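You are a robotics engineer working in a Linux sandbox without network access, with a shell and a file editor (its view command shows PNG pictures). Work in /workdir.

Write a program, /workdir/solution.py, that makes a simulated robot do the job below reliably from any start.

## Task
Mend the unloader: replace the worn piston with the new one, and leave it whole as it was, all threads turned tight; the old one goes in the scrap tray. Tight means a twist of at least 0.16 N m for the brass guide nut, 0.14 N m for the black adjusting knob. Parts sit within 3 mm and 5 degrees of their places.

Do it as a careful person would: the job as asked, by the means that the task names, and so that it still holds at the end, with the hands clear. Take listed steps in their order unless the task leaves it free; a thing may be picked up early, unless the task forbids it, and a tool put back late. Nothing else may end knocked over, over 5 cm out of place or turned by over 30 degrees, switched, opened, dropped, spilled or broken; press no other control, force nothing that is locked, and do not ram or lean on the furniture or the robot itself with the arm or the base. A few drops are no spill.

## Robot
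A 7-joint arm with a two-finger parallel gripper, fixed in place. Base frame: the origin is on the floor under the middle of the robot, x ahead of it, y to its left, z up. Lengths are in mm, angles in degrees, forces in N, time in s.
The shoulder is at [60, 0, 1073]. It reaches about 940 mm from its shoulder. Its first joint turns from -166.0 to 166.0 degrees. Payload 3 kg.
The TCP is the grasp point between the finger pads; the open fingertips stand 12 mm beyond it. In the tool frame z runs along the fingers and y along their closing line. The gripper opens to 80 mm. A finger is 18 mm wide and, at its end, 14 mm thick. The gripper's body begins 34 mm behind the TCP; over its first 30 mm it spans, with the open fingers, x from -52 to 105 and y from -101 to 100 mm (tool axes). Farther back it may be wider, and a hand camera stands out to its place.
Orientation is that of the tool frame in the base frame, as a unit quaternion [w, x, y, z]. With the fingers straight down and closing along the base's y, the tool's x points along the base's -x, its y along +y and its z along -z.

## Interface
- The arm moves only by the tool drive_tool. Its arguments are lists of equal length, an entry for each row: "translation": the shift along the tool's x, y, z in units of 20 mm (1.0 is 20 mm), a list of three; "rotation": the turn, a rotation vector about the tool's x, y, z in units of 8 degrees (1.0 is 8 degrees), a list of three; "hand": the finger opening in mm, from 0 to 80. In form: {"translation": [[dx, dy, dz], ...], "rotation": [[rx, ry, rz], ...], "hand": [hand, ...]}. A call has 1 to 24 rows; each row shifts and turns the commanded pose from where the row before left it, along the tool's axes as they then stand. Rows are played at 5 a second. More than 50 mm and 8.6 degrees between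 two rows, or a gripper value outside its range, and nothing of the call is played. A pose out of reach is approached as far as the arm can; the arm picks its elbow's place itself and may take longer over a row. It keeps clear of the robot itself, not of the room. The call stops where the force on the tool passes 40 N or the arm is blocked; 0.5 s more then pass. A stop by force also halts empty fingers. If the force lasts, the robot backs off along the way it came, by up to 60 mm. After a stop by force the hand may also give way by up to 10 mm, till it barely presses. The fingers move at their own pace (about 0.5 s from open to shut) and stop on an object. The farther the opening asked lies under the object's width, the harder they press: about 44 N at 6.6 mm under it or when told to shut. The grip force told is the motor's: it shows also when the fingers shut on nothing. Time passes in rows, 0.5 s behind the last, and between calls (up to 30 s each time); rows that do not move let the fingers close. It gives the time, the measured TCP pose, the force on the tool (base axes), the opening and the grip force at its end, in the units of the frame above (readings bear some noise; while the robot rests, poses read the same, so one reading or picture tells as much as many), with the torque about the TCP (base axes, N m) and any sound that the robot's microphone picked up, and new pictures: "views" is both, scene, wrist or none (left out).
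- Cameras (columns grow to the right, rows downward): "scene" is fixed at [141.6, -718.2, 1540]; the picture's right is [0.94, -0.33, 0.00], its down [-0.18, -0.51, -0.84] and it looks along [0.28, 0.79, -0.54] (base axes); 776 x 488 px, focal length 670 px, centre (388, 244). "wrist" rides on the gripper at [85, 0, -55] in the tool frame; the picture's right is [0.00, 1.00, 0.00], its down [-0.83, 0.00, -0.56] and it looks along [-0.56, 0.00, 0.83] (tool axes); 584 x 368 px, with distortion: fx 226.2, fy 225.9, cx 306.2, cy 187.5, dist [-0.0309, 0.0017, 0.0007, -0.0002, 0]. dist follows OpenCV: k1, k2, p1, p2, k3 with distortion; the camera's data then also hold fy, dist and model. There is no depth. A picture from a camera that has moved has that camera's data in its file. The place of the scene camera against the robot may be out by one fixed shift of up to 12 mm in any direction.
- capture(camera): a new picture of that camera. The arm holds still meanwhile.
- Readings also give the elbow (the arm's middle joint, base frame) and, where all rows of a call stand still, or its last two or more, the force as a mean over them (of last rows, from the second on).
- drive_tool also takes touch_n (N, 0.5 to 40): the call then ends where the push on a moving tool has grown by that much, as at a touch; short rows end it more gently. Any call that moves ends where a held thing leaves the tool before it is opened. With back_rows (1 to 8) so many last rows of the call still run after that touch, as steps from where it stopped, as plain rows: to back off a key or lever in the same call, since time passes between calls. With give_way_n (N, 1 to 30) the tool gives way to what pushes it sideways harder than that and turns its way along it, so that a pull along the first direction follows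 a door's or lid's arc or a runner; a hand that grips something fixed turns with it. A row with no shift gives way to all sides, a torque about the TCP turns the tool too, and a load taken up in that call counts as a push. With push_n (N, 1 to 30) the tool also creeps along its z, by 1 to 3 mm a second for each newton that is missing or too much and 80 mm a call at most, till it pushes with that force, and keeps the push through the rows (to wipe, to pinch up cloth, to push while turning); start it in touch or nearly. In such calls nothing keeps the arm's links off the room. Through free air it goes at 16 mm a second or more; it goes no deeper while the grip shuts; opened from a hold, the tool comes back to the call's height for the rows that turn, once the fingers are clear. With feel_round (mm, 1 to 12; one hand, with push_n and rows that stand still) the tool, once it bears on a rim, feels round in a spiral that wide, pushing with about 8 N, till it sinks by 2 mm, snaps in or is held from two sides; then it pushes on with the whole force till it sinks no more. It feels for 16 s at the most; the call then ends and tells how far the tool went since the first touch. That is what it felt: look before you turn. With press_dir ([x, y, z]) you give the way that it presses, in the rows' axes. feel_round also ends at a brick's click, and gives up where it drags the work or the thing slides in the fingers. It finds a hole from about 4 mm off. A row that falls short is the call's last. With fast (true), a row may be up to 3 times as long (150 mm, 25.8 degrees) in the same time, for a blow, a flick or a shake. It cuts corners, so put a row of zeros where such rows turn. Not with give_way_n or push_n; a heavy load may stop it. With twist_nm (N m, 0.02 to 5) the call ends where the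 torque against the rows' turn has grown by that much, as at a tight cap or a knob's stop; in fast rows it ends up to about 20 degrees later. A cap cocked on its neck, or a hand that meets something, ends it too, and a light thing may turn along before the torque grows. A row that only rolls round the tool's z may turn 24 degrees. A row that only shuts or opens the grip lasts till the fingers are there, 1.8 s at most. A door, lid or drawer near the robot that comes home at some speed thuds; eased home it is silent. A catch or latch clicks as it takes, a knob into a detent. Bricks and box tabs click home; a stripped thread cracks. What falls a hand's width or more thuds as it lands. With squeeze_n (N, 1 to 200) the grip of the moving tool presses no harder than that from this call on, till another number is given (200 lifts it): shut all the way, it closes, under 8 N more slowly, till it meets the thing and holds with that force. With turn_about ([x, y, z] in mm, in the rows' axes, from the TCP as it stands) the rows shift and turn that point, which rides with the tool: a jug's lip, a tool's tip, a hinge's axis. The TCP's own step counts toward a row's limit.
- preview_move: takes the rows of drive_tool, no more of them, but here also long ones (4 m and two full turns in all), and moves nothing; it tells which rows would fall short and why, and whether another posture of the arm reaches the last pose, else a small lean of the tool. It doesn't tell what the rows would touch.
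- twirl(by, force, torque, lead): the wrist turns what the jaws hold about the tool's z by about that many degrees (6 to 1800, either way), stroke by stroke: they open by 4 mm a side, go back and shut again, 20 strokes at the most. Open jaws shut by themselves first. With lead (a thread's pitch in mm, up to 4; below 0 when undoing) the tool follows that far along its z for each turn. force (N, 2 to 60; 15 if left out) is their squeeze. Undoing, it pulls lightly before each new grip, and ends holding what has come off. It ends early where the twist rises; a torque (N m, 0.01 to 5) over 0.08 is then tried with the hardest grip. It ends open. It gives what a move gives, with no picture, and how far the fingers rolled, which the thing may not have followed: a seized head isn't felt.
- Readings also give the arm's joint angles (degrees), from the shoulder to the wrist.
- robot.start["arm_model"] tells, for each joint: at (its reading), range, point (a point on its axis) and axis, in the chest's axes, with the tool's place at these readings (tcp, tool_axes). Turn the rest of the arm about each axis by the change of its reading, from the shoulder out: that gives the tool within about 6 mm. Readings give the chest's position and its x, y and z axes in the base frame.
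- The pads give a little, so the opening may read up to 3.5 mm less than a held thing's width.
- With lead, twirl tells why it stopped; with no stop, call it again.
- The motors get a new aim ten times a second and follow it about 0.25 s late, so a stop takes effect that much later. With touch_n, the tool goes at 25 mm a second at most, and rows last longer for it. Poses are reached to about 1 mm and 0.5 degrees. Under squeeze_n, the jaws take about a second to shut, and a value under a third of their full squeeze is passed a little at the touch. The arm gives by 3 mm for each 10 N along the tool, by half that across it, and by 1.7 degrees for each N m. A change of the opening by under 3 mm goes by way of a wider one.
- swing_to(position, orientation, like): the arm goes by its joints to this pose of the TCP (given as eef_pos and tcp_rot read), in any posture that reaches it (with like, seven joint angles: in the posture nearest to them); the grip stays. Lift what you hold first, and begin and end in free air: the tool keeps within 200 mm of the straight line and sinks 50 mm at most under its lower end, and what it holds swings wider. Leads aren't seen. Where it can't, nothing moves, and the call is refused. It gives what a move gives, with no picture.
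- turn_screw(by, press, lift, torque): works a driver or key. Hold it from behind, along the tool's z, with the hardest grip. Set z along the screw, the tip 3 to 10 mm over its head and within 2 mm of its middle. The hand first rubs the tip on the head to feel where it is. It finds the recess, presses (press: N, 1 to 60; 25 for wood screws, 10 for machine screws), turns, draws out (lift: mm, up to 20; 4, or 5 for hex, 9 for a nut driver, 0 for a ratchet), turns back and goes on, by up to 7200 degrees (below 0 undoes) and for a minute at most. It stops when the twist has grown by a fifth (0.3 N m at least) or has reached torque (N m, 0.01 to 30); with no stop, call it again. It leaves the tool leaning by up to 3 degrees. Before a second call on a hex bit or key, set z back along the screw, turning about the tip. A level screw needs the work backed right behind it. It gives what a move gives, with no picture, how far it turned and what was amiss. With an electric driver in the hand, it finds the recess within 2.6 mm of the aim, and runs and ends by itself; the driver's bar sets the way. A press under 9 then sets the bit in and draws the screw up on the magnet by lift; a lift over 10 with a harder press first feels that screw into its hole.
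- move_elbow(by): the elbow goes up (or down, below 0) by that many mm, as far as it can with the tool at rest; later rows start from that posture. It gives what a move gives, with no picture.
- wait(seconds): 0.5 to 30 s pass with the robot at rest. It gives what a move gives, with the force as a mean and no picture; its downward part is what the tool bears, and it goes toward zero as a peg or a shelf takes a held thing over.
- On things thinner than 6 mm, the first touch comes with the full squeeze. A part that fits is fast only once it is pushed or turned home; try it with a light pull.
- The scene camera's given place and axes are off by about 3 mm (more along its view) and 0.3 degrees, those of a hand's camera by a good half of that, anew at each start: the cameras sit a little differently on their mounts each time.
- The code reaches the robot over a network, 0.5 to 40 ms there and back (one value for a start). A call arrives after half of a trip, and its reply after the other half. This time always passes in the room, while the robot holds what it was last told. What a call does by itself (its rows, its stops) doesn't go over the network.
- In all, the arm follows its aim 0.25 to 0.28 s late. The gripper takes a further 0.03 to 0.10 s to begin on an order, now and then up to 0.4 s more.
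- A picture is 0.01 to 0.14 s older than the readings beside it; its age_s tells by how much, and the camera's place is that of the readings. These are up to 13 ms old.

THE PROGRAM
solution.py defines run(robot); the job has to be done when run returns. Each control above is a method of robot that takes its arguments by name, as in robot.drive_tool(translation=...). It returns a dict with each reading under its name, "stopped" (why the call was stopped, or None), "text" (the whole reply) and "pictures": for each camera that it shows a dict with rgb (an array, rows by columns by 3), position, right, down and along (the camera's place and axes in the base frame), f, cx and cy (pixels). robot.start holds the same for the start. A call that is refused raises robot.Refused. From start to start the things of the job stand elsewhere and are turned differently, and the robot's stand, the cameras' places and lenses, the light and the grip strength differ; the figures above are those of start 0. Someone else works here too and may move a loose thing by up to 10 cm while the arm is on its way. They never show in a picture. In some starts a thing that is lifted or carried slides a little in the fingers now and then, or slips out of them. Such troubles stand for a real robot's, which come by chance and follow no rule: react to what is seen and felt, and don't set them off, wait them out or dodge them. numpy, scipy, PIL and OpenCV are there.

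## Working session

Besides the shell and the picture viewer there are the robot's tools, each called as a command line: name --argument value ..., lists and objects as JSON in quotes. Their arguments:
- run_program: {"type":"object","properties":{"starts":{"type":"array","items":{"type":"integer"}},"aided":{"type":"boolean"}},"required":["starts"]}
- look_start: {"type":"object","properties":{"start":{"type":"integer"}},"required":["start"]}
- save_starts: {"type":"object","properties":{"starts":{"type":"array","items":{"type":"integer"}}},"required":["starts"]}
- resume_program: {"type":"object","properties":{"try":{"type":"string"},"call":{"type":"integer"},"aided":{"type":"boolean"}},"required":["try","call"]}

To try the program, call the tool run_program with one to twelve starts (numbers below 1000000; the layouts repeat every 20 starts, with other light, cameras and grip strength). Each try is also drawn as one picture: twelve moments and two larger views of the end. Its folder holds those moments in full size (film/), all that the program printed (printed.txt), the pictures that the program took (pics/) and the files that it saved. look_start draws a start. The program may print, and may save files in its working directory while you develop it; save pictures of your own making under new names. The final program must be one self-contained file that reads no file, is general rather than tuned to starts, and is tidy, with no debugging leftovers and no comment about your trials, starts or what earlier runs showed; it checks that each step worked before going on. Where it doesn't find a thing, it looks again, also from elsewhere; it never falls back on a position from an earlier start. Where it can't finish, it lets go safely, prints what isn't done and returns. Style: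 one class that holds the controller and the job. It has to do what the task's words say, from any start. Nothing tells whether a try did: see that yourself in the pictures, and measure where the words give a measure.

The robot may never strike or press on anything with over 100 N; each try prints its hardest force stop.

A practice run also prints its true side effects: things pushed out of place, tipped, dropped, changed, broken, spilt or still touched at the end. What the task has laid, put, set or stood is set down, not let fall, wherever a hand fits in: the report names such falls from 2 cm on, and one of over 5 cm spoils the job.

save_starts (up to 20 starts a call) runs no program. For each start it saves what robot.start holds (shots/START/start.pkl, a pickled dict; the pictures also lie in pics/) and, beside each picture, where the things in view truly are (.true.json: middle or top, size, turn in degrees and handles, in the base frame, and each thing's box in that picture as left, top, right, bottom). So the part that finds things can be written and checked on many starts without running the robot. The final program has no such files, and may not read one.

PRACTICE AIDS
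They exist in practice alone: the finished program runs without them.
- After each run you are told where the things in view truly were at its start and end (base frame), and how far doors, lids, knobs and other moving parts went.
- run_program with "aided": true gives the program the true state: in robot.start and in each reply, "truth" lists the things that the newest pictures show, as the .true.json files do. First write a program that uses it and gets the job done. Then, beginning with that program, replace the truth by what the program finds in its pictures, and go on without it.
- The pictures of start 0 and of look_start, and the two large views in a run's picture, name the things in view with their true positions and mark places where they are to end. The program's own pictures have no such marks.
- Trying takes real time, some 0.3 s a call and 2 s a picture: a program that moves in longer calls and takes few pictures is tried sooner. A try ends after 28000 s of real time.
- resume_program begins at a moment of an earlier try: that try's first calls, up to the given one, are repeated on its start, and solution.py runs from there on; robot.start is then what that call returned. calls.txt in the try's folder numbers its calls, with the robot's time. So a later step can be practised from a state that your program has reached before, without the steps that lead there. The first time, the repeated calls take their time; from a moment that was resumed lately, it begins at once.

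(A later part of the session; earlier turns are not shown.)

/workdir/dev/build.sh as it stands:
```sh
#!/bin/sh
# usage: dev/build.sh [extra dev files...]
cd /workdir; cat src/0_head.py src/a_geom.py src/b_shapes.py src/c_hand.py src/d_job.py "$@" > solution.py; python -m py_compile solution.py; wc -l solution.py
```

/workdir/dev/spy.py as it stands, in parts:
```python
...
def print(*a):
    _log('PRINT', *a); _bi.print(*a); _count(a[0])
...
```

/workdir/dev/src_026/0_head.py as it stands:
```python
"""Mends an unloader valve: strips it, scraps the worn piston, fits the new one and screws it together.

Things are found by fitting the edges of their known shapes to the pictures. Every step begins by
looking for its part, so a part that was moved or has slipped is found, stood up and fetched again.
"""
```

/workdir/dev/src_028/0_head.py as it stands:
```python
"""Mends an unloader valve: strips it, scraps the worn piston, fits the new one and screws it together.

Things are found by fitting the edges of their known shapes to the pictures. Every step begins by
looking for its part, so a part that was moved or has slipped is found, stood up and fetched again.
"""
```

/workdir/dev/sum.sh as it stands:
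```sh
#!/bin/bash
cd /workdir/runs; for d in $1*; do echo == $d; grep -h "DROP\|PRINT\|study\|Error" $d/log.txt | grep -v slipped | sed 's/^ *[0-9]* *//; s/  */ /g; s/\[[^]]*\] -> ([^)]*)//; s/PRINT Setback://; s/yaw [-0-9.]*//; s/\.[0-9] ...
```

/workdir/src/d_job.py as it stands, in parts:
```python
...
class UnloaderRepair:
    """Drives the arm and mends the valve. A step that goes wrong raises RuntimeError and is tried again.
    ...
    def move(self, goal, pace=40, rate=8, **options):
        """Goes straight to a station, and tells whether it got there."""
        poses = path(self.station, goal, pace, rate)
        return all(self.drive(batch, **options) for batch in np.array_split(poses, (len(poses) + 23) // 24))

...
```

run_program --starts '[320,321,322,323,324,325]' --aided true

```text
start 320: the program ran to its end; ended at 998 s after 515 calls; force stops 1, the hardest at 40 N; side effects: none; picture: runs/031_start320/film.png
truly, at the start (base frame, mm): new piston middle [610.0, 10.0, 772.0], turned -90.0 degrees; black adjusting knob middle [590.0, 200.0, 823.0], turned -90.0 degrees; scrap top [486.0, 376.0, 726.0], turned -83.0 degrees; scrap tray middle [486.0, 376.0, 737.0], turned -83.0 degrees; unloader leaflet middle [808.0, 248.0, 855.0], turned -92.0 degrees
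truly, at the end (base frame, mm): black adjusting knob middle [590.0, 200.0, 823.0], turned -90.0 degrees; worn piston middle [486.0, 377.0, 772.0], turned -90.0 degrees; scrap top [486.0, 376.0, 726.0], turned -83.0 degrees; scrap tray middle [486.0, 376.0, 737.0], turned -83.0 degrees; unloader leaflet middle [808.0, 248.0, 855.0], turned -92.0 degrees
The unloader is mended.

start 321: the program crashed; ended at 708 s after 394 calls; force stops 0; side effects: uv guide is still touched; picture: runs/031_start321/film.png
truly, at the start (base frame, mm): new piston middle [560.0, 10.0, 772.0], turned -90.0 degrees; black adjusting knob middle [540.0, 200.0, 823.0], turned -90.0 degrees; scrap top [447.0, 409.0, 726.0], turned -87.0 degrees; black spray gun middle [603.0, -137.0, 738.0], turned -80.0 degrees; brass hose nipple middle [370.0, -262.0, 739.0], turned -50.0 degrees; black filter housing middle [770.0, -84.0, 766.0], turned -90.0 degrees; brass hose union middle [510.0, -294.0, 737.0], turned -110.0 degrees
truly, at the end (base frame, mm): new piston middle [540.0, 200.0, 808.0], turned -92.0 degrees; blue spring middle [432.0, 35.0, 736.0], turned -90.0 degrees; white thrust collar middle [450.0, 81.0, 727.0], turned -90.0 degrees; brass guide nut middle [391.0, -80.0, 898.0], turned -167.0 degrees; black adjusting knob middle [420.0, 199.0, 761.0], turned 112.0 degrees; worn piston middle [448.0, 410.0, 772.0], turned -89.0 degrees; scrap top [447.0, 409.0, 726.0], turned -87.0 degrees; brass hose nipple middle [370.0, -262.0, 739.0], turned -50.0 degrees; brass hose union middle [510.0, -294.0, 737.0], turned -110.0 degrees; black spray gun middle [603.0, -137.0, 738.0], turned -80.0 degrees; black filter housing middle [770.0, -84.0, 766.0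], turned -90.0 degrees
DEV ABORT Setback: there is no room to set the nut down

start 322: the program ran to its end; ended at 530 s after 287 calls; force stops 1, the hardest at 40 N; side effects: uv worn was dropped, not set down; picture: runs/031_start322/film.png
truly, at the start (base frame, mm): new piston middle [610.0, 60.0, 772.0], turned -90.0 degrees; black adjusting knob middle [590.0, 250.0, 823.0], turned -90.0 degrees; scrap top [507.0, 454.0, 726.0], turned -105.0 degrees; brass hose nipple middle [420.0, -212.0, 739.0], turned -50.0 degrees
truly, at the end (base frame, mm): new piston middle [610.0, 60.0, 772.0], turned -90.0 degrees; blue spring middle [469.0, 11.0, 736.0], turned -90.0 degrees; white thrust collar middle [469.0, 89.0, 727.0], turned -90.0 degrees; brass guide nut middle [445.0, 196.0, 737.0], turned 144.0 degrees; black adjusting knob middle [470.0, 250.0, 761.0], turned 113.0 degrees; worn piston middle [438.0, 187.0, 736.0], turned 144.0 degrees; scrap top [507.0, 454.0, 726.0], turned -105.0 degrees; unloader leaflet middle [792.0, 325.0, 855.0], turned -86.0 degrees; scrap tray middle [507.0, 454.0, 737.0], turned -105.0 degrees
Not done: take off the nut; take off the

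start 323: the program ran to its end; ended at 1422 s after 780 calls; force stops 0; side effects: none; picture: runs/031_start323/film.png
truly, at the start (base frame, mm): new piston middle [610.0, 160.0, 772.0], turned -90.0 degrees; black adjusting knob middle [590.0, 350.0, 823.0], turned -90.0 degrees; scrap top [501.0, 553.0, 726.0], turned -124.0 degrees; scrap tray middle [501.0, 553.0, 737.0], turned -124.0 degrees
truly, at the end (base frame, mm): black adjusting knob middle [590.0, 350.0, 823.0], turned -138.0 degrees; worn piston middle [492.0, 562.0, 772.0], turned -118.0 degrees; scrap top [500.0, 554.0, 726.0], turned -125.0 degrees; scrap tray middle [500.0, 554.0, 737.0], turned -125.0 degrees; unloader leaflet middle [789.0, 433.0, 855.0], turned -93.0 degrees
The unloader is mended.

start 324: the program crashed; ended at 1077 s after 579 calls; force stops 0; side effects: none; picture: runs/031_start324/film.png
truly, at the start (base frame, mm): new piston middle [610.0, 210.0, 772.0], turned -90.0 degrees; black adjusting knob middle [590.0, 400.0, 823.0], turned -90.0 degrees; scrap top [530.0, 580.0, 726.0], turned -76.0 degrees; scrap tray middle [530.0, 580.0, 737.0], turned -76.0 degrees
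truly, at the end (base frame, mm): new piston middle [590.0, 400.0, 808.0], turned 50.0 degrees; blue spring middle [402.0, 102.0, 736.0], turned 38.0 degrees; white thrust collar middle [470.0, 238.0, 727.0], turned -75.0 degrees; brass guide nut middle [590.0, 400.0, 800.0], turned -90.0 degrees; black adjusting knob middle [440.0, 460.0, 761.0], turned 112.0 degrees; worn piston middle [531.0, 581.0, 772.0], turned -90.0 degrees; scrap top [530.0, 580.0, 726.0], turned -76.0 degrees; unloader leaflet middle [800.0, 479.0, 855.0], turned -91.0 degrees; scrap tray middle [530.0, 580.0, 737.0], turned -76.0 degrees
DEV ABORT Setback: the hand's way is blocked

start 325: the program crashed; ended at 999 s after 522 calls; force stops 0; side effects: uv piston is still touched; picture: runs/031_start325/film.png
truly, at the start (base frame, mm): new piston middle [560.0, 60.0, 772.0], turned -90.0 degrees; black adjusting knob middle [540.0, 250.0, 823.0], turned -90.0 degrees; scrap top [520.0, 447.0, 726.0], turned -109.0 degrees; black spray gun middle [603.0, -87.0, 738.0], turned -80.0 degrees; brass hose union middle [510.0, -244.0, 737.0], turned -110.0 degrees; brass hose nipple middle [370.0, -212.0, 739.0], turned -50.0 degrees; black filter housing middle [770.0, -33.0, 766.0], turned -90.0 degrees
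truly, at the end (base frame, mm): new piston middle [390.0, -10.0, 893.0], turned -23.0 degrees; blue spring middle [463.0, 96.0, 736.0], turned -90.0 degrees; white thrust collar middle [419.0, 90.0, 727.0], turned -72.0 degrees; brass guide nut middle [421.0, -30.0, 733.0], turned -60.0 degrees; black adjusting knob middle [420.0, 250.0, 761.0], turned 112.0 degrees; worn piston middle [502.0, 421.0, 772.0], turned -138.0 degrees; scrap top [520.0, 447.0, 726.0], turned -109.0 degrees; brass hose nipple middle [370.0, -212.0, 739.0], turned -50.0 degrees; brass hose union middle [510.0, -244.0, 737.0], turned -110.0 degrees; black spray gun middle [603.0, -87.0, 738.0], turned -80.0 degrees; black filter housing middle [770.0, -33.0, 766.0], turned -90.0 degrees
DEV ABORT Setback: there is no room to set the new piston down
```

```bash
cd /workdir; dev/sum.sh 031 24; grep -n "^ 56[0-9]\|^ 570" runs/030_start401/log.txt | cut -c1-330; grep -h "passed its limit" runs/031*/log.txt | cut -c1-300
```

```text
== 031_start320
DROP new piston [ 6 -73 197] call 204
study new piston  s=0.31 [ 6 -84 46] lean 0 hd -12 TRUE [ 6 -83 46] tilt 0 
DROP nut [ -71 -203 190] call 270
study nut  s=0.38 [ -71 -205 11] lean 0 hd 58 TRUE [ -72. -205 11] tilt 0 
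DROP spring [ -52 -107. 179. ] call 374
study spring  s=0.46 [ -54 -114. 14] lean 1 hd 48 TRUE [ -53 -113 14] tilt 0 
PRINT The unloader is mended.
== 031_start321
DROP collar [ -94 -125. 175] call 88
study collar  s=0.52 [ -90 -118 5] lean 1 hd 17 TRUE [ -90. -118 5] tilt 0 
DROP spring [-113 -168 178] call 126
study spring  s=0.42 [-108 -165. 14. ] lean 1 hd 4 TRUE [-108. -164 14] tilt 0 
DROP nut [ -0 -0 171] call 193
DROP new piston [ 18 -189 135] call 252
DROP nut [ -65 -146 190] call 295
study nut  s=0.28 [ -30 -194 14] lean 90 hd -164 TRUE [ -31 -194 15] tilt 90 
      3  there is no room to set the nut down
== 031_start322
DROP collar [-120 -160 50] call 92
study collar  s=0.53 [-121 -161 5] lean 4 hd 136 TRUE [-121. -161 5] tilt 0 
      2  the hand is caught on its way up
      4  the nut does not come to rest where it should
PRINT Not done: take off the nut; take off the worn piston; fit the new piston; fit the nut; fit the spring; fit the col
== 031_start323
DROP knob [-91 -0 223] call 67
study knob  s=0.38 [ 65 167 24] lean 87 hd -149 TRUE [ 64 167 25] tilt 88 
DROP worn piston [-54 122 197] call 223
study worn piston  s=0.27 [-32 145 27] lean 69 hd 126 TRUE [-32 145 27] tilt 69 
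 something is in the way of the worn piston
study worn piston  s=0.26 [-32. 145 27] lean 69 hd 126 TRUE [-31 145 27] tilt 69 
 the worn piston is no longer where it was
study worn piston  s=0.24 [-31 145 27] lean 68 hd 126 TRUE [-31 145 27] tilt 69 
DROP new piston [ 19 -190 136] call 362
 the nut is no longer where it was
study nut  s=0.41 [-132 -198 11] lean 1 hd -44 TRUE [-131 -197 11] tilt 0 
      2  the spring does not go in
PRINT The unloader is mended.
== 031_start324
study collar  s=0.52 [-120 -161 5] lean 1 hd 99 TRUE [-120 -161 5] tilt 0 
DROP spring [-19 -39 177. ] call 311
study spring  s=0.23 [-82 -9. 10] lean 86 hd 59 TRUE [-81. -6 11] tilt 90 
 the spring is no longer where it was
      8  the hand's way is blocked
== 031_start325
study collar  s=0.51 [-121 -159 5] lean 2 hd 130 TRUE [-121. -160. 5] tilt 0 
DROP spring [ -79 -159. 176] call 130
study spring  s=0.45 [ -77 -153 14. ] lean 1 hd -2 TRUE [ -77. -154. 14] tilt 0 
DROP worn piston [-12 126 199. ] call 235
study worn piston  s=0.23 [-133. 112 9] lean 95 hd -111 TRUE [-132 113. 10] tilt 95 
DROP new piston [ 14. -131 198. ] call 326
study new piston  s=0.34 [ -50 -169 9] lean 95 hd -155 TRUE [ -51. -170. 10] tilt 95 
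      3  there is no room to set the new piston down
204: 561  look 44 [-121.5 -159.1  156.3   -0.3   -0.1]
205: 561  sight collar P[-120.6 -160.2    0. ] view -> True s=0.55 [-120.5 -160.3    5.5] lean 0 hd -1 TRUE [-120.9 -160.     5.4] tilt 0 yaw -90.0 
206: 561  > pick_up collar call 299
207: 561   plan_grasp collar -> ([-120.5 -160.3   15.     0.     0. ],15,25,20.0)  
208: 570   lower [-120.5 -160.3   37.     0.     0. ] 0 -> 8.2 [-120.7 -159.4   45.2    0.1   -0.1] F[0.0, 0.1, -0.1] Tz-0.03 w45.2 g0.0 
209: 570 PRINT Setback: something is in the way of the collar
210: 570 > put_on collar call 304
 923      * drive_tool stopped in row 21: the force on the tool passed its limit at 40 N (the readings are from after the stop); the commanded pose is now the measured one [0.9, -0.4, 0.7] [-0.02, -0.03, 0.0] call 469 {'touch_n': 4} [ 0.1  0.1 33. ] [ 0. -0. -0.]
  86      * drive_tool stopped in row 1: the force on the tool passed its limit at 40 N (the readings are from after the stop); the commanded pose is now the measured one [0.1, 0.1, -0.5] [0.06, 0.04, -0.01] call 39 {} [0. 0. 0.] [0. 0. 0.]
```

```bash
cd /workdir; grep -n "comes_free nut -> True" -B8 -A26 runs/031_start322/log.txt | cut -c1-300 | sed 's/(the readings are from after the stop); the commanded pose is now the measured one//'; echo; grep -B8 -A4 "passed its limit" runs/031_start322/log.txt | cut -c1-260; echo; grep -B6 -A4 "passed its limit" runs/031_start320/log.txt | cut -c1-260
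```

```text
108- 312    turn nut 180.0 21 -> True [  0.6  -0.2 101.5 150.5   0. ] F[1.1, -2.7, 1.2] Tz-0.03 w29.5 g31.2 
109- 318    close_fingers nut 30 -> None [ -0.    0.1  99.3 -29.6   0.2] F[-0.7, -0.5, 0.2] Tz-0.01 w29.4 g31.4 
110- 320    turn nut 180.0 21 -> True [ -0.3   0.2  99.8 150.7   0.1] F[-1.6, 1.9, -1.9] Tz0.01 w29.5 g30.8 
111- 326    close_fingers nut 30 -> None [  0.4  -0.3 100.1 -29.6   0.1] F[-0.7, 0.4, 0.6] Tz-0.01 w29.3 g31.0 
112- 328    turn nut 180.0 21 -> True [ -0.7   0.6 100.6 150.5   0.1] F[0.3, 0.9, -3.8] Tz0.0 w29.3 g32.2 
113- 334    close_fingers nut 30 -> None [ -0.7   0.4  99.4 -29.5  -0.2] F[1.1, -0.9, 1.3] Tz0.0 w29.6 g31.0 
114- 337    turn nut 159.9 21 -> True [  0.4  -0.4 100.  130.6   0. ] F[1.7, -1.5, 0.1] Tz-0.01 w29.6 g30.5 
115- 340    turn nut 25 2.5 -> True [  0.1  -0.2 100.6 155.1   0.1] F[0.2, -0.2, -1.4] Tz0.02 w29.3 g30.4 
116: 341    comes_free nut -> True [ -0.1  -0.1 108.1 155.1   0.1] F[0.4, -0.7, -0.4] Tz0.0 w29.3 g30.5 
117- 341 > set_down call 176
118- 341  plan_set_down -> ([-120. -320.    0.],[-120.2 -319.8   30.1    0.     0. ])  
119- 344 PRINT Setback: the hand is caught on its way up
120- 344 > set_down call 178
121- 344  plan_set_down -> ([-120. -360.    0.],[-120.2 -359.8   30.1    0.     0. ])  
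122- 345 PRINT Setback: the hand is caught on its way up
123- 345 > set_down call 180
124- 345  plan_set_down -> ([-100. -340.    0.],[-100.2 -339.8   30.1    0.     0. ])  
125- 355  look 35 [-100.4 -339.2  188.5    0.3    0.1]
126- 355  has_slid view -> False m=0.16 [-100.2 -339.5  169.9] lean 0 hd 61 fit [-100.6 -339.5  156.4] lean 5 hd 61 TRUE [-100.8 -339.   127.4] tilt 0 yaw 123.0 
127- 355  spot_is_free [-100. -340.    0.] view -> True  
128- 361  lower [-100.2 -339.8   20.1    0.     0. ] 25 -> 75.6 [-100.8 -339.    95.7    0.3    0.1] F[-0.1, -0.2, -2.6] Tz-0.01 w11.4 g33.3 
129- 361 PRINT Setback: the nut does not come to rest where it should
130- 361 > set_down call 187
131- 361  plan_set_down -> ([-150. -320.    0.],[-150.2 -319.8   30.1    0.     0. ])  
132- 368  look 36 [-151.1 -320.   188.7   -0.2    0. ]
133- 368  has_slid view -> False m=0.14 [-150.9 -320.2  170.1] lean 0 hd 60 fit [-152.1 -320.1  157. ] lean 5 hd 60 TRUE [-151.8 -320.1  127.4] tilt 1 yaw 120.0 
134- 368  spot_is_free [-150. -320.    0.] view -> False  
135- 368 > set_down call 191
136- 368  plan_set_down -> ([-150. -360.    0.],[-150.2 -359.8   30.1    0.     0. ])  
137- 371  look 37 [-151.  -359.4  187.9   -0.2    0. ]
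138- 371  has_slid view -> False m=0.09 [-150.8 -359.6  169.3] lean 0 hd 60 fit [-151.6 -359.5  155.6] lean 0 hd 60 TRUE [-151.7 -359.1  126.4] tilt 1 yaw 120.0 
139- 371  spot_is_free [-150. -360.    0.] view -> False  
140- 371 > set_down call 194
141- 371  plan_set_down -> ([-120. -300.    0.],[-120.  -299.7   30.1  -45.     0. ])  
142- 376  look 38 [-119.8 -300.   188.8  -45.    -0.1]

  71 > take_off knob call 28
  73  look 14 [  0.2   2.9 163.5  -0.2  -0. ]
  73  sight knob P[ 0.  0. 62.] view -> True s=0.37 [ -0.    0.  101.4] lean 0 hd 1 TRUE [ -0.1   0.1 101.4] tilt 0 yaw -90.0 
  73  > pick_up knob call 30
  80   lower (0,0,128.0,-21.6,0) 10 -> 0.2 [ -0.2   0.7 128.2 -21.6  -0. ] F[0.3, 0.0, -0.2] Tz-0.03 w71.0 g0.1 
  80   > unscrew knob call 34
  83    close_fingers knob 51 -> None [ -0.2   0.1 129.8 -21.7   0.1] F[-0.9, -3.6, -0.8] Tz0.04 w50.3 g31.2 
  86    turn knob 180.0 21 -> True [  0.1  -0.  130.3 157.9   0.1] F[-2.4, -2.9, 4.5] Tz0.03 w50.3 g31.8 
  86      * drive_tool stopped in row 1: the force on the tool passed its limit at 40 N (the readings are from after the stop); the commanded pose is now the measured one [0.1, 0.1, -0.5] [0.06, 0.04, -0.01] call 39 {} [0. 0. 0.] [0. 0. 0.]
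  92    close_fingers knob 51 -> None [  0.4  -0.2 130.2 -21.7   0. ] F[-0.8, -0.3, 0.2] Tz-0.04 w50.4 g31.7 
  94    turn knob 180.1 21 -> True [ -0.4   0.2 130.7 159.    0.1] F[-0.7, -0.6, 2.4] Tz0.03 w50.4 g31.7 
 100    close_fingers knob 51 -> None [  0.6  -0.1 129.3 -21.4  -0.1] F[-1.0, -4.6, 2.0] Tz0.04 w50.5 g31.3 
 103    turn knob 180.0 21 -> True [ -0.9   0.3 130.1 158.7  -0. ] F[-1.2, -0.3, 2.3] Tz0.05 w50.5 g31.5 

 896   look 94 [-120.4   -0.6   66.4    0.1   -0.1]
 896   sight knob P[-120.1   -0.3    0. ] view -> True s=0.43 [-120.2   -0.5   39.5] lean 0 hd 68 TRUE [-119.9   -0.7   39.3] tilt 0 yaw 113.0 
 898   close_fingers knob 51 -> None [-120.5   -0.7   66.3    0.1   -0.1] F[-0.2, -0.2, -0.2] Tz-0.01 w50.6 g34.9 
 898  > insert call 461
 911   look 95 [ -0.6  -0.6 227.4 157.    0. ]
 911   has_slid view -> False m=0.71 [ -0.8  -0.5 200.5] lean 0 hd -135 fit [  0.1  -0.9 201.4] lean 2 hd -135 TRUE [ -0.9   0.2 201.3] tilt 0 yaw -90.0 
 923      * drive_tool stopped in row 21: the force on the tool passed its limit at 40 N (the readings are from after the stop); the commanded pose is now the measured one [0.9, -0.4, 0.7] [-0.02, -0.03, 0.0] call 469 {'touch_n': 4} [ 0.1  0.1 33. ] [ 0. -0. -
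 927   lower [  0.2  -0.1 128.9 157.1  -0.1] 120 -> 3.9 [  0.2   0.3 132.8 157.    0.1] F[0.9, -0.4, 0.7] Tz0.0 w50.6 g34.9 
 927  > screw_on knob call 469
 930   turn knob -180 16 -> True [  0.2   0.  132.2 -23.    0.1] F[0.2, 2.4, 4.1] Tz-0.03 w50.6 g34.7 
 934   comes_free knob -> False [  0.2  -0.1 132.2 -22.9   0.1] F[1.1, 3.1, 2.4] Tz-0.03 w50.6 g34.7 
```

View /workdir/runs/031_start322/film.png

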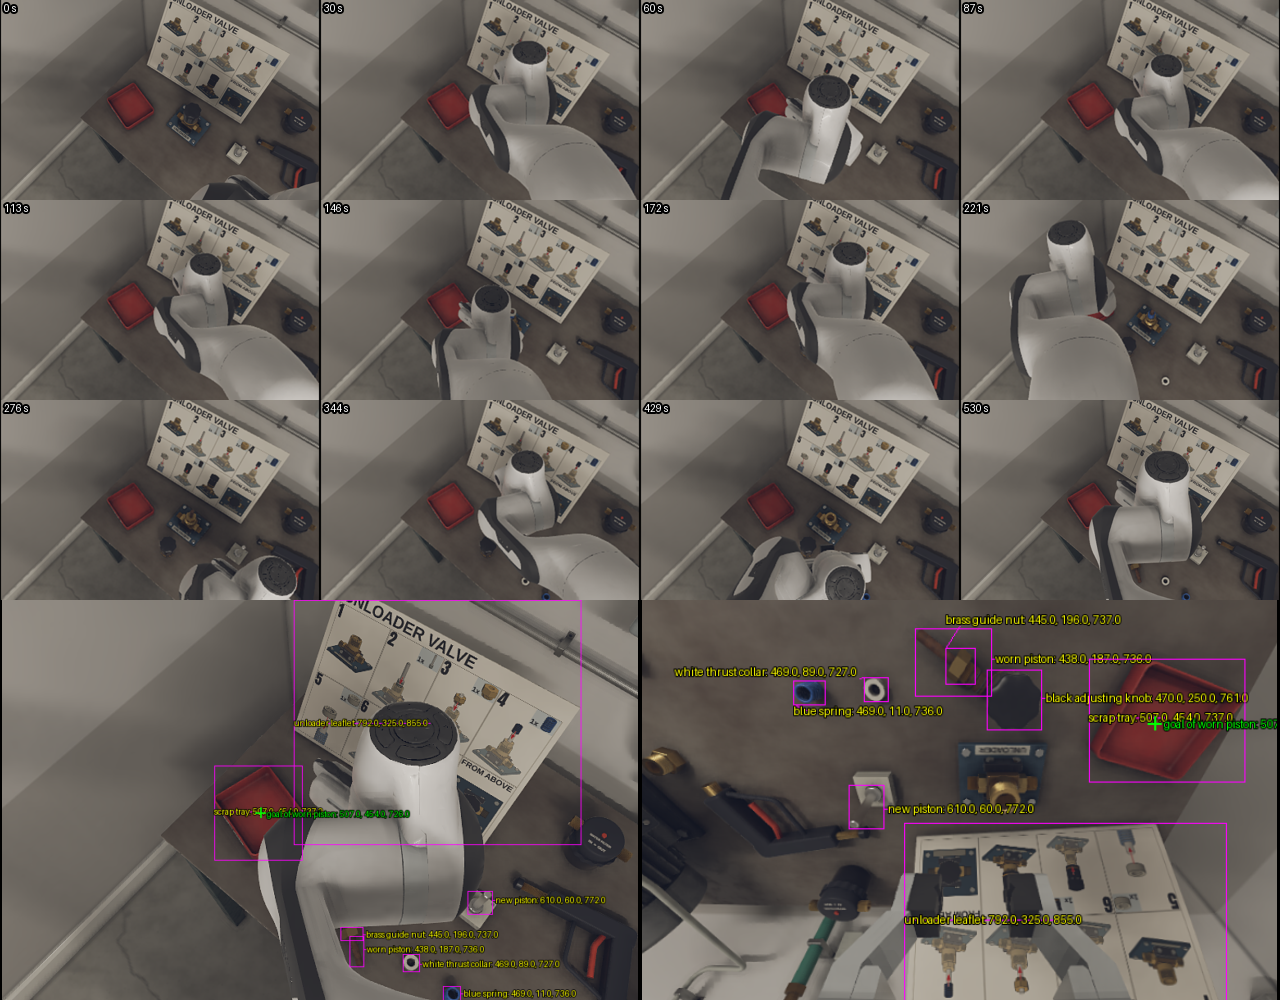

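```bash
cd /workdir; cat > dev/lg.sh <<'E'
#!/bin/bash
# lg.sh run pattern before after [nth]
f=/workdir/runs/$1/log.txt; n=$(grep -n "$2" $f | sed -n ${5:-1}p | cut -d: -f1)
sed -n $((n-$3)),$((n+$4))p $f | sed 's/(the readings are from after the stop)//; s/; the commanded pose is now the measured one//; s/  */ /g; s/ view -> / /; s/ P\[[^]]*\]//; s/ yaw [-0-9.]*//; s/(1 is at the shoulder)//' | cut -c1-${W:-230}
E
chmod +x dev/lg.sh; dev/lg.sh 031_start321 "study nut" 0 26; echo; dev/lg.sh 031_start325 "study new" 0 24; echo; dev/lg.sh 031_start324 "way is blocked" 22 3
```

```text
 617 study nut [ -30.8 -195.4] -> () s=0.28 [ -30.7 -194.9 14.6] lean 90 hd -164 TRUE [ -31.1 -194.9 15.4] tilt 90
 617 > pick_up nut call 322
 617 plan_grasp nut -> ([ -36. -196.4 15.4 16.4 -15. ],17,30,20.0) 
 632 lower [ -36. -196.4 55.7 16.4 -15. ] 0 -> -0.7 [ -36.5 -197.1 55. 16.4 -15.1] F[-0.9, 0.9, 0.3] Tz0.02 w49.9 g0.0 
 633 look 73 [ -36.5 -197.1 55.1 16.4 -15.1]
 633 sight nut True s=0.37 [ -29.9 -194.6 14.6] lean 90 hd -164 TRUE [ -31.1 -194.9 15.4] tilt 90 
 637 lower [ -35.2 -196.1 15.4 16.4 -15. ] 8 -> -0.8 [ -34.9 -196.1 14.6 16.4 -15. ] F[0.2, 0.1, 1.0] Tz-0.01 w49.9 g0.1 
 638 look 74 [ -34.9 -196.1 14.6 16.4 -15. ]
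 638 sight nut True s=0.37 [ -29.3 -194.8 14.6] lean 90 hd -169 TRUE [ -31.1 -194.9 15.4] tilt 90 
 639 close_fingers nut 30 -> None [ -34.9 -196. 14.6 16.4 -15. ] F[0.0, -0.6, 0.3] Tz0.03 w34.2 g30.8 
 639 > set_down call 333
 639 plan_set_down -> ([-120. -300. 0.],[-121.9 -300. 19.9 0. 55. ]) 
 653 look 75 [-120.7 -299.4 180. -0.3 55. ]
 653 has_slid False m=0.81 [-118.8 -299.4 174.6] lean 20 hd 179 fit [-118.3 -299.3 175.6] lean 20 hd 179 TRUE [-118.2 -299.8 176.4] tilt 20 
 653 spot_is_free [-120. -300. 0.] False 
 653 > set_down call 339
 653 plan_set_down -> ([-120. -340. 0.],[-121.9 -340. 19.9 0. 55. ]) 
 660 look 76 [-121.5 -340.4 180.6 -0.3 55. ]
 660 has_slid False m=0.81 [-119.5 -340.4 175.2] lean 20 hd 180 fit [-119. -340.4 176.1] lean 20 hd 180 TRUE [-119.3 -340.8 177.4] tilt 20 
 660 spot_is_free [-120. -340. 0.] False 
 660 > set_down call 344
 660 plan_set_down -> ([-150. -320. 0.],[-151.9 -320. 19.9 0. 55. ]) 
 666 look 77 [-152.4 -320.4 179.7 -0.3 54.9]
 666 has_slid False m=0.78 [-150.5 -320.4 174.3] lean 20 hd -180 fit [-149.8 -320.4 174.4] lean 21 hd -180 TRUE [-150.2 -320.7 176.4] tilt 20 
 666 spot_is_free [-150. -320. 0.] False 
 666 > set_down call 349
 666 plan_set_down -> ([-150. -360. 0.],[-151.9 -360. 19.9 0. 55. ]) 

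 689 study new piston [ -51.2 -169. ] -> () s=0.34 [ -50.8 -169.9 9.7] lean 95 hd -155 TRUE [ -51. -170. 10.3] tilt 95
 689 > pick_up new piston call 353
 689 plan_grasp new piston -> ([ -41.8 -165.6 15.4 25.2 -15. ],36,12,20.0) 
 703 lower [ -41.8 -165.6 51.5 25.2 -15. ] 0 -> 0.6 [ -41.1 -165.6 52.1 25.2 -15.1] F[-0.8, -0.4, -0.2] Tz0.01 w32.1 g0.0 
 703 look 84 [ -41.1 -165.6 52.1 25.2 -15.1]
 703 sight new piston True s=0.47 [ -52.6 -170.7 9.7] lean 95 hd -155 TRUE [ -51. -170. 10.3] tilt 95 
 707 lower [ -43.6 -166.5 15.4 25.2 -15. ] 8 -> 1.0 [ -43.5 -166.1 16.4 25.2 -15.1] F[-0.3, 0.0, -0.8] Tz-0.02 w32.1 g0.2 
 708 look 85 [ -43.6 -166.3 15.2 25.2 -15.1]
 708 sight new piston True s=0.44 [ -49.9 -169.5 9.7] lean 95 hd -155 TRUE [ -51. -170. 10.3] tilt 95 
 710 close_fingers new piston 12 -> None [ -40.5 -165.9 15.7 25.1 -14.9] F[0.4, -0.5, -0.6] Tz0.01 w11.1 g28.5 
 710 > set_down call 365
 710 plan_set_down -> ([-120. -360. 0.],[-112.3 -360. 38.1 0. 65. ]) 
 731 look 86 [-112. -360.1 162.4 0.1 65.1]
 731 has_slid False m=0.66 [-119.7 -360. 171.3] lean 15 hd 179 fit [-121.1 -360.1 171.6] lean 12 hd 178 TRUE [-119.1 -360. 172.3] tilt 15 
 731 spot_is_free [-120. -360. 0.] False 
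 731 > set_down call 372
 731 plan_set_down -> ([-150. 100. 0.],[-155.5 105.5 38.1 135. 65. ]) 
 758 look 87 [-156.6 106.2 163. 135.3 65. ]
 758 has_slid False m=0.71 [-151.1 100.8 171.9] lean 15 hd -45 fit [-150.3 100.1 173.2] lean 12 hd -45 TRUE [-150.9 101. 172.3] tilt 15 
 758 spot_is_free [-150. 100. 0.] False 
 758 > set_down call 380
 758 plan_set_down -> ([-150. -220. 0.],[-142.3 -220. 38.1 0. 65. ]) 
 769 look 88 [-141.4 -219.4 162.4 0.5 64.9]
 769 has_slid False m=0.43 [-149.2 -219.4 171.2] lean 15 hd -179 fit [-152.3 -219.4 165.9] lean 19 hd -179 TRUE [-149. -219. 171.3] tilt 15 
 769 spot_is_free [-150. -220. 0.] False 

 827 look 79 [-120.3 -360.4 164.9 -0.1 0.1]
 827 sight spring True s=0.51 [-120.4 -356.5 14. ] lean 0 hd -92 TRUE [-120.3 -356.9 14.3] tilt 0 
 827 > pick_up spring call 432
 827 plan_grasp spring -> ([-120.4 -356.5 17. 0. 0. ],17,22,20.0) 
 837 lower [-120.4 -356.5 54. 0. 0. ] 0 -> 1.7 [-120.1 -357.2 55.7 -0.1 0.1] F[0.1, -0.4, 0.5] Tz-0.03 w41.9 g0.1 
 838 look 80 [-120. -357.2 55.7 -0.1 0.1]
 838 sight spring False s=0.00 TRUE [-188.3 -297.8 14.3] tilt 0 
 838 PRINT Setback: the spring is no longer where it was
 838 > put_on spring call 438
 862 look 81 [ 2.3 -0.8 155.2 -0.2 -0.1]
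 862 sight spring False s=0.00 TRUE [-188.3 -297.8 14.3] tilt 0 
 864 look 82 [ 1.1 -0.1 155.1 -0.2 -0.1]
 864 sight spring False s=0.00 TRUE [-188.3 -297.8 14.3] tilt 0 
 867 look 83 [ 0.6 0. 155.5 60. 0. ]
 867 sight spring False s=0.00 TRUE [-188.3 -297.8 14.3] tilt 0 
 868 look 84 [ 0.6 -0.1 155.5 60. 0. ]
 868 sight spring False s=0.00 TRUE [-188.3 -297.8 14.3] tilt 0 
 872 look 85 [-129.7 -39.6 249.7 -0.1 0. ]
 874 look 86 [-129.6 -259.9 249. -0.1 0. ]
 878 look 87 [ 48.6 -80.5 229.6 90. 0.2]
 882 look 88 [ 1.1 20.9 229.2 170. 0. ]
 882 * drive_tool out of reach, approached as far as the arm can: row 3 (row 3: joint 1 at its end ; short by 7.0 mm and 5.0 degrees) [0.3, -0.3, -0.7] [-0.01, -0.02, -0.03] call 460 {} [-85.5 89.2 -20.2] [ 0. -0. 170.]
 883 PRINT Setback: the hand's way is blocked
 883 > put_on spring call 460
 889 look 89 [ 1.1 -0.7 155.1 0.4 0. ]
 889 sight spring False s=0.00 TRUE [-188.3 -297.8 14.3] tilt 0 
```

```bash
cd /workdir; dev/lg.sh 031_start323 "put_on spring" 0 24;  dev/lg.sh 031_start323 "does not go in" 2 28 2 | grep -v look; dev/lg.sh 031_start323 "study worn" 0 8;  dev/lg.sh 031_start323 "study worn" 0 9 2
```

```text
 953 > put_on spring call 484
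 956 look 110 [-119.7 -79.1 153.8 -0.2 0.2]
 956 sight spring True s=0.51 [-119.5 -79.6 14. ] lean 0 hd -1 TRUE [-120. -78.9 14.2] tilt 0 
 956 > pick_up spring call 486
 956 plan_grasp spring -> ([-119.5 -79.6 17. 0. 0. ],17,22,20.0) 
 963 lower [-119.5 -79.6 54. 0. 0. ] 0 -> 0.8 [-120.2 -78.3 54.8 -0.2 0.2] F[0.1, 0.4, 0.3] Tz0.01 w42.1 g0.1 
 964 look 111 [-120.2 -78.3 54.8 -0.2 0.2]
 964 sight spring True s=0.54 [-119.2 -79.2 14. ] lean 0 hd -0 TRUE [-120. -78.9 14.2] tilt 0 
 968 lower [-119.2 -79.2 17. 0. 0. ] 8 -> -0.6 [-119.5 -79. 16.4 -0.2 0.2] F[-0.2, 0.7, -0.7] Tz0.01 w42.1 g0.0 
 969 look 112 [-119.6 -78.9 16.6 -0.2 0.2]
 969 sight spring True s=0.45 [-119. -79.3 14. ] lean 0 hd -0 TRUE [-120. -78.9 14.2] tilt 0 
 970 close_fingers spring 22 -> None [-119.6 -78.9 16.5 -0.2 0.2] F[-0.1, -0.2, -0.3] Tz-0.03 w22.3 g22.4 
 970 > insert call 496
 982 look 113 [ -0.5 -1.6 176.4 -0.2 -0.1]
 982 has_slid True m=0.44 [ -2.7 -1.6 159.4] lean 3 hd -0 fit [ -2.7 -1.6 159.4] lean 3 hd -0 TRUE [ -0. -1.8 154.2] tilt 0 
 992 lower [ 3. 0. 115.9 0. 2.7] 120 -> 10.3 [ 3.6 -0.5 126.2 -0.2 2.6] F[-1.4, 0.4, 0.3] Tz0.06 w21.4 g22.7 
 994 lower [ 4. 0. 115.9 0. 2.7] 120 -> 10.0 [ 3.4 0.6 125.9 -0.2 2.6] F[-0.8, -0.7, -0.3] Tz0.02 w21.4 g23.2 
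 996 lower [ 3.5 0.9 115.9 0. 2.7] 120 -> 10.2 [ 3.5 1.1 126.1 -0.2 2.6] F[-1.6, -1.3, 0.6] Tz0.04 w21.4 g23.5 
 999 lower [ 2.5 0.9 115.9 0. 2.7] 120 -> 10.2 [ 3.5 1.1 126.1 -0.2 2.6] F[0.1, 0.7, -0.3] Tz0.0 w21.4 g23.0 
1001 lower [ 2. 0. 115.9 0. 2.7] 120 -> 10.3 [ 3.3 -0.1 126.2 -0.2 2.6] F[-0.2, -0.6, -0.1] Tz0.0 w21.4 g23.0 
1003 lower [ 2.5 -0.9 115.9 0. 2.7] 120 -> 10.0 [ 2.9 -1.4 125.9 -0.2 2.6] F[0.2, -0.5, 0.2] Tz-0.01 w21.4 g22.8 
1007 lower [ 3.5 -0.9 115.9 0. 2.7] 120 -> 10.2 [ 3.5 -0.8 126.1 -0.2 2.7] F[-0.6, 0.2, 0.4] Tz0.04 w21.4 g23.7 
1009 lower [ 5. 0. 115.9 0. 2.7] 120 -> 10.3 [ 3.9 -0.3 126.2 -0.2 2.9] F[-5.0, -0.3, 0.4] Tz-0.02 w21.4 g22.9 
1011 lower [ 4.6 1.2 115.9 0. 2.7] 120 -> 11.4 [ 3.9 0.5 127.3 -0.2 3.1] F[-4.7, -0.6, 1.0] Tz-0.04 w21.4 g22.7 
1014 lower [ 3.6 1.9 115.9 0. 2.7] 120 -> 10.1 [ 3.8 0.9 126. -0.1 2.9] F[-5.0, -1.2, 1.3] Tz0.01 w21.4 g22.7 
1187 lower [ 5. -2.6 115.3 0. 10.7] 120 -> 12.2 [ 4.4 -1.8 127.5 -0.1 10.8] F[-1.3, 0.7, 0.5] Tz0.05 w20.6 g21.0 
1190 lower [ 6.1 -1.5 115.3 0. 10.7] 120 -> 12.1 [ 5. -1. 127.4 -0.1 11. ] F[-1.3, 0.5, 0.4] Tz0.0 w20.6 g21.1 
1190 PRINT Setback: the spring does not go in
1190 > set_down call 649
1190 plan_set_down -> ([-120. -80. 0.],[-116.7 -80. 30.3 0. 10. ]) 
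1197 has_slid True m=0.72 [-118.9 -79.2 166.4] lean 0 hd -2 fit [-118.9 -79.2 166.4] lean 0 hd -2 TRUE [-118. -78.9 166.2] tilt 1 
1197 > set_down call 653
1197 plan_set_down -> ([-120. -80. 0.],[-117.5 -80. 37.4 0. 10. ]) 
1200 has_slid False m=0.73 [-119.5 -79.9 173.3] lean 0 hd -2 fit [-120.2 -79.9 174.2] lean 1 hd -2 TRUE [-119. -79.9 172.2] tilt 1 
1200 spot_is_free [-120. -80. 0.] True 
1210 lower [-117.5 -80. 27.4 0. 10. ] 25 -> 11.0 [-115.9 -80.9 38.3 -0.2 9.9] F[1.1, -0.1, 0.3] Tz-0.01 w20.6 g21.3 
1212 > put_on spring call 662
1217 sight spring True s=0.53 [-118.5 -81.2 14. ] lean 0 hd -2 TRUE [-118. -80.9 14.2] tilt 0 
1217 > pick_up spring call 666
1217 plan_grasp spring -> ([-118.5 -81.2 17. 0. 0. ],17,22,20.0) 
1225 lower [-118.5 -81.2 54. 0. 0. ] 0 -> 0.5 [-118.1 -81.2 54.5 -0.1 0.1] F[-0.8, -0.3, 0.7] Tz0.02 w41.5 g0.0 
1226 sight spring True s=0.53 [-118.1 -80.9 14. ] lean 0 hd -3 TRUE [-118. -80.9 14.2] tilt 0 
1230 lower [-118.1 -80.9 17. 0. 0. ] 8 -> 1.2 [-117.7 -81.2 18.2 -0.2 0.1] F[-0.4, 0.1, -0.4] Tz-0.02 w41.5 g0.0 
1231 sight spring True s=0.44 [-117.8 -81. 14. ] lean 0 hd -3 TRUE [-118. -80.9 14.2] tilt 0 
1232 close_fingers spring 22 -> None [-117.7 -81. 17.8 -0.2 0.1] F[0.1, 0.3, -0.7] Tz0.0 w21.0 g23.1 
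1232 > insert call 676
1244 has_slid False m=0.69 [ 0.7 -0.3 175.1] lean 0 hd -3 fit [ -0.4 -0.3 176.5] lean 5 hd -3 TRUE [ 1. 0.2 176.2] tilt 0 
1257 lower [ 0.2 -0. 103.3 0. 0.1] 120 -> 3.6 [ 0.4 0.3 106.9 -0.1 0.2] F[0.4, -0.4, -0.3] Tz-0.02 w21.0 g22.9 
1258 > put_on spring call 685
 498 study worn piston [-20.8 152.8] -> () s=0.27 [-32.1 145.1 27.8] lean 69 hd 126 TRUE [-32.2 145.2 27.2] tilt 69
 498 > pick_up worn piston call 250
 498 plan_grasp worn piston -> ([-26.6 137.6 24.1 126.1 40. ],36,12,20.0) 
 514 lower [-26.6 137.6 75.6 126.1 40. ] 0 -> -0.4 [-26.9 138.1 75.2 125.9 39.9] F[0.5, 0.3, 0.6] Tz0.0 w32.1 g0.1 
 515 look 53 [-26.9 138.1 75.1 125.9 39.9]
 515 sight worn piston True s=0.34 [-32. 144.7 27.8] lean 69 hd 126 TRUE [-32.2 145.2 27.2] tilt 69 
 520 lower [-26.5 137.2 24.1 126.1 40. ] 8 -> 3.4 [-26.7 138.3 27.5 125.9 39.8] F[0.5, -1.1, 1.7] Tz0.0 w32.1 g0.1 
 520 PRINT Setback: something is in the way of the worn piston
 520 > take_off worn piston call 259
 580 study worn piston [-20.4 152.6] -> () s=0.26 [-32. 145.4 27.9] lean 69 hd 126 TRUE [-31.2 145.2 27.2] tilt 69
 580 > pick_up worn piston call 286
 580 * preview_move would fall short: row 8 (row 8: the arm is stretched; short by 52.0 mm and 0.0 degrees; no clear posture reaches the last pose from here; it does with the tool turned by [7.0, -18.0, 23.0] degrees about the bas
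 580 plan_grasp worn piston -> ([-26.5 137.9 24.3 -54. -30. ],36,12,20.0) 
 592 lower [-26.5 137.9 75.6 -54. -30. ] 0 -> -0.8 [-25.8 138.8 74.8 -54.2 -30. ] F[-0.2, -0.5, 0.4] Tz0.01 w32.3 g0.1 
 593 look 66 [-25.8 138.8 74.8 -54.2 -30. ]
 593 sight worn piston True s=0.13 [-32. 145.5 27.9] lean 69 hd 126 TRUE [-31.2 145.2 27.2] tilt 69 
 597 lower [-26.6 138. 24.3 -54. -30. ] 8 -> -0.6 [-26.4 137.9 23.6 -54.2 -29.9] F[-0.1, -0.7, 0.9] Tz-0.02 w32.3 g0.0 
 598 look 67 [-26.4 138. 23.9 -54.2 -30. ]
 598 sight worn piston False s=0.00 TRUE [-31.2 145.2 27.2] tilt 69 
```

```bash
cd /workdir; grep "plan_grasp\|plan_set_down" runs/031_start324/log.txt | tail -8 | cut -c1-140; cat > dev/e31.py <<'E'


def run(robot):
    r = robot.start
    print(r["joint angles"], r["elbow"], r["eef_pos"])
    job = UnloaderRepair.__new__(UnloaderRepair)
    job.robot, job.reply, job.origin, job.held, job.opening = robot, r, np.eye(4), None, 80
    job.aim = job.tool
    job.move([500, 360, 1002, 0, 0]); r = job.reply
    print(r["joint angles"], r["elbow"], r["eef_pos"], r["text"][:200])
    r = robot.move_elbow(by=300)
    print(r["joint angles"], r["elbow"], r["eef_pos"], r["text"][:200])
    r = robot.swing_to(position=r["eef_pos"], orientation=r["tcp_rot"], like=[70.3, -14.5, 0.4, 128.6, 0.1, 66.0, 70.7])
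    print(r["text"])
    raise SystemExit('experiment only')
E
dev/build.sh dev/e31.py
```

```text
 663  plan_set_down -> ([-150.   60.    0.],[-149.7   60.    65.9    0.     0. ])  
 690   plan_grasp spring -> ([-82.1  -8.9  20.6 150.9   0. ],14,28,20.0)  
 710  plan_set_down -> ([-120. -280.    0.],[-120.  -279.3   20.3   90.     0. ])  
 742   plan_grasp spring -> ([-117.9 -281.2   16.5   -1.1   50. ],18,22,20.0)  
 761  plan_set_down -> ([-150. -120.    0.],[-153.2 -116.8   17.7  -45.   -30. ])  
 779  plan_set_down -> ([-150. -120.    0.],[-155.  -115.    22.1  -45.   -30. ])  
 785  plan_set_down -> ([-120. -360.    0.],[-120.  -352.2   21.1  -90.   -35. ])  
 827   plan_grasp spring -> ([-120.4 -356.5   17.     0.     0. ],17,22,20.0)  
1211 solution.py
```

resume_program --try "031_start324" --call 460 --aided true

```text
start 324: the program crashed; ended at 894 s after 3 calls; force stops 0; side effects: none; picture: runs/032_start324/film.png
truly, at the start (base frame, mm): new piston middle [610.0, 210.0, 772.0], turned -90.0 degrees; black adjusting knob middle [590.0, 400.0, 823.0], turned -90.0 degrees; scrap top [530.0, 580.0, 726.0], turned -76.0 degrees; scrap tray middle [530.0, 580.0, 737.0], turned -76.0 degrees
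truly, at the end (base frame, mm): new piston middle [590.0, 400.0, 808.0], turned 50.0 degrees; blue spring middle [402.0, 102.0, 736.0], turned 38.0 degrees; white thrust collar middle [470.0, 238.0, 727.0], turned -75.0 degrees; brass guide nut middle [590.0, 400.0, 800.0], turned -90.0 degrees; black adjusting knob middle [440.0, 460.0, 761.0], turned 112.0 degrees; worn piston middle [531.0, 581.0, 772.0], turned -90.0 degrees; scrap top [530.0, 580.0, 726.0], turned -76.0 degrees; scrap tray middle [530.0, 580.0, 737.0], turned -76.0 degrees; unloader leaflet middle [800.0, 479.0, 855.0], turned -91.0 degrees
[163.7, -74.9, -92.1, 90.8, -75.0, 87.6, -86.9] [376.5, -8.3, 1151.1] [584.9, 425.7, 952.3]
[144.8, -57.3, -88.2, 114.6, -59.1, 78.4, 76.8] [326.6, -83.4, 1246.9] [500.7, 358.8, 1002.8] time_s: 888.2
eef_pos: [500.7, 358.8, 1002.8]
tcp_rot: [-0.001, 0.001, 1.0, 0.0]
force: [0.2, -0.8, 0.0]
torque: [0.02, -0.01, -0.01]
gripper_width: 79.9
finger_force: 0.0
joint angles: [144.8, -57.3,
[156.0, -18.6, -113.3, 118.4, -20.7, 56.0, 53.3] [210.2, 16.8, 1360.1] [500.8, 359.1, 1002.6] time_s: 889.9
eef_pos: [500.8, 359.1, 1002.6]
tcp_rot: [-0.002, -0.002, 1.0, -0.001]
force: [0.6, -0.7, 0.8]
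torque: [0.04, -0.03, -0.02]
gripper_width: 79.9
finger_force: 0.0
joint angles: [156.0, -1
time_s: 893.5
eef_pos: [500.8, 359.0, 1002.4]
tcp_rot: [-0.002, -0.003, 1.0, 0.001]
force: [0.2, -0.1, 0.7]
torque: [0.0, 0.0, 0.02]
gripper_width: 79.9
finger_force: 0.0
joint angles: [53.1, 8.0, -14.3, 119.2, 2.7, 53.2, 36.9]
elbow: [152.4, 84.1, 1374.0]
chest position: [0.1, 0.1, 1073.0]
chest axes: [[1.0, 0.0, 0.0], [0.0, 1.0, 0.0], [0.0, 0.0, 1.0]]
experiment only
```

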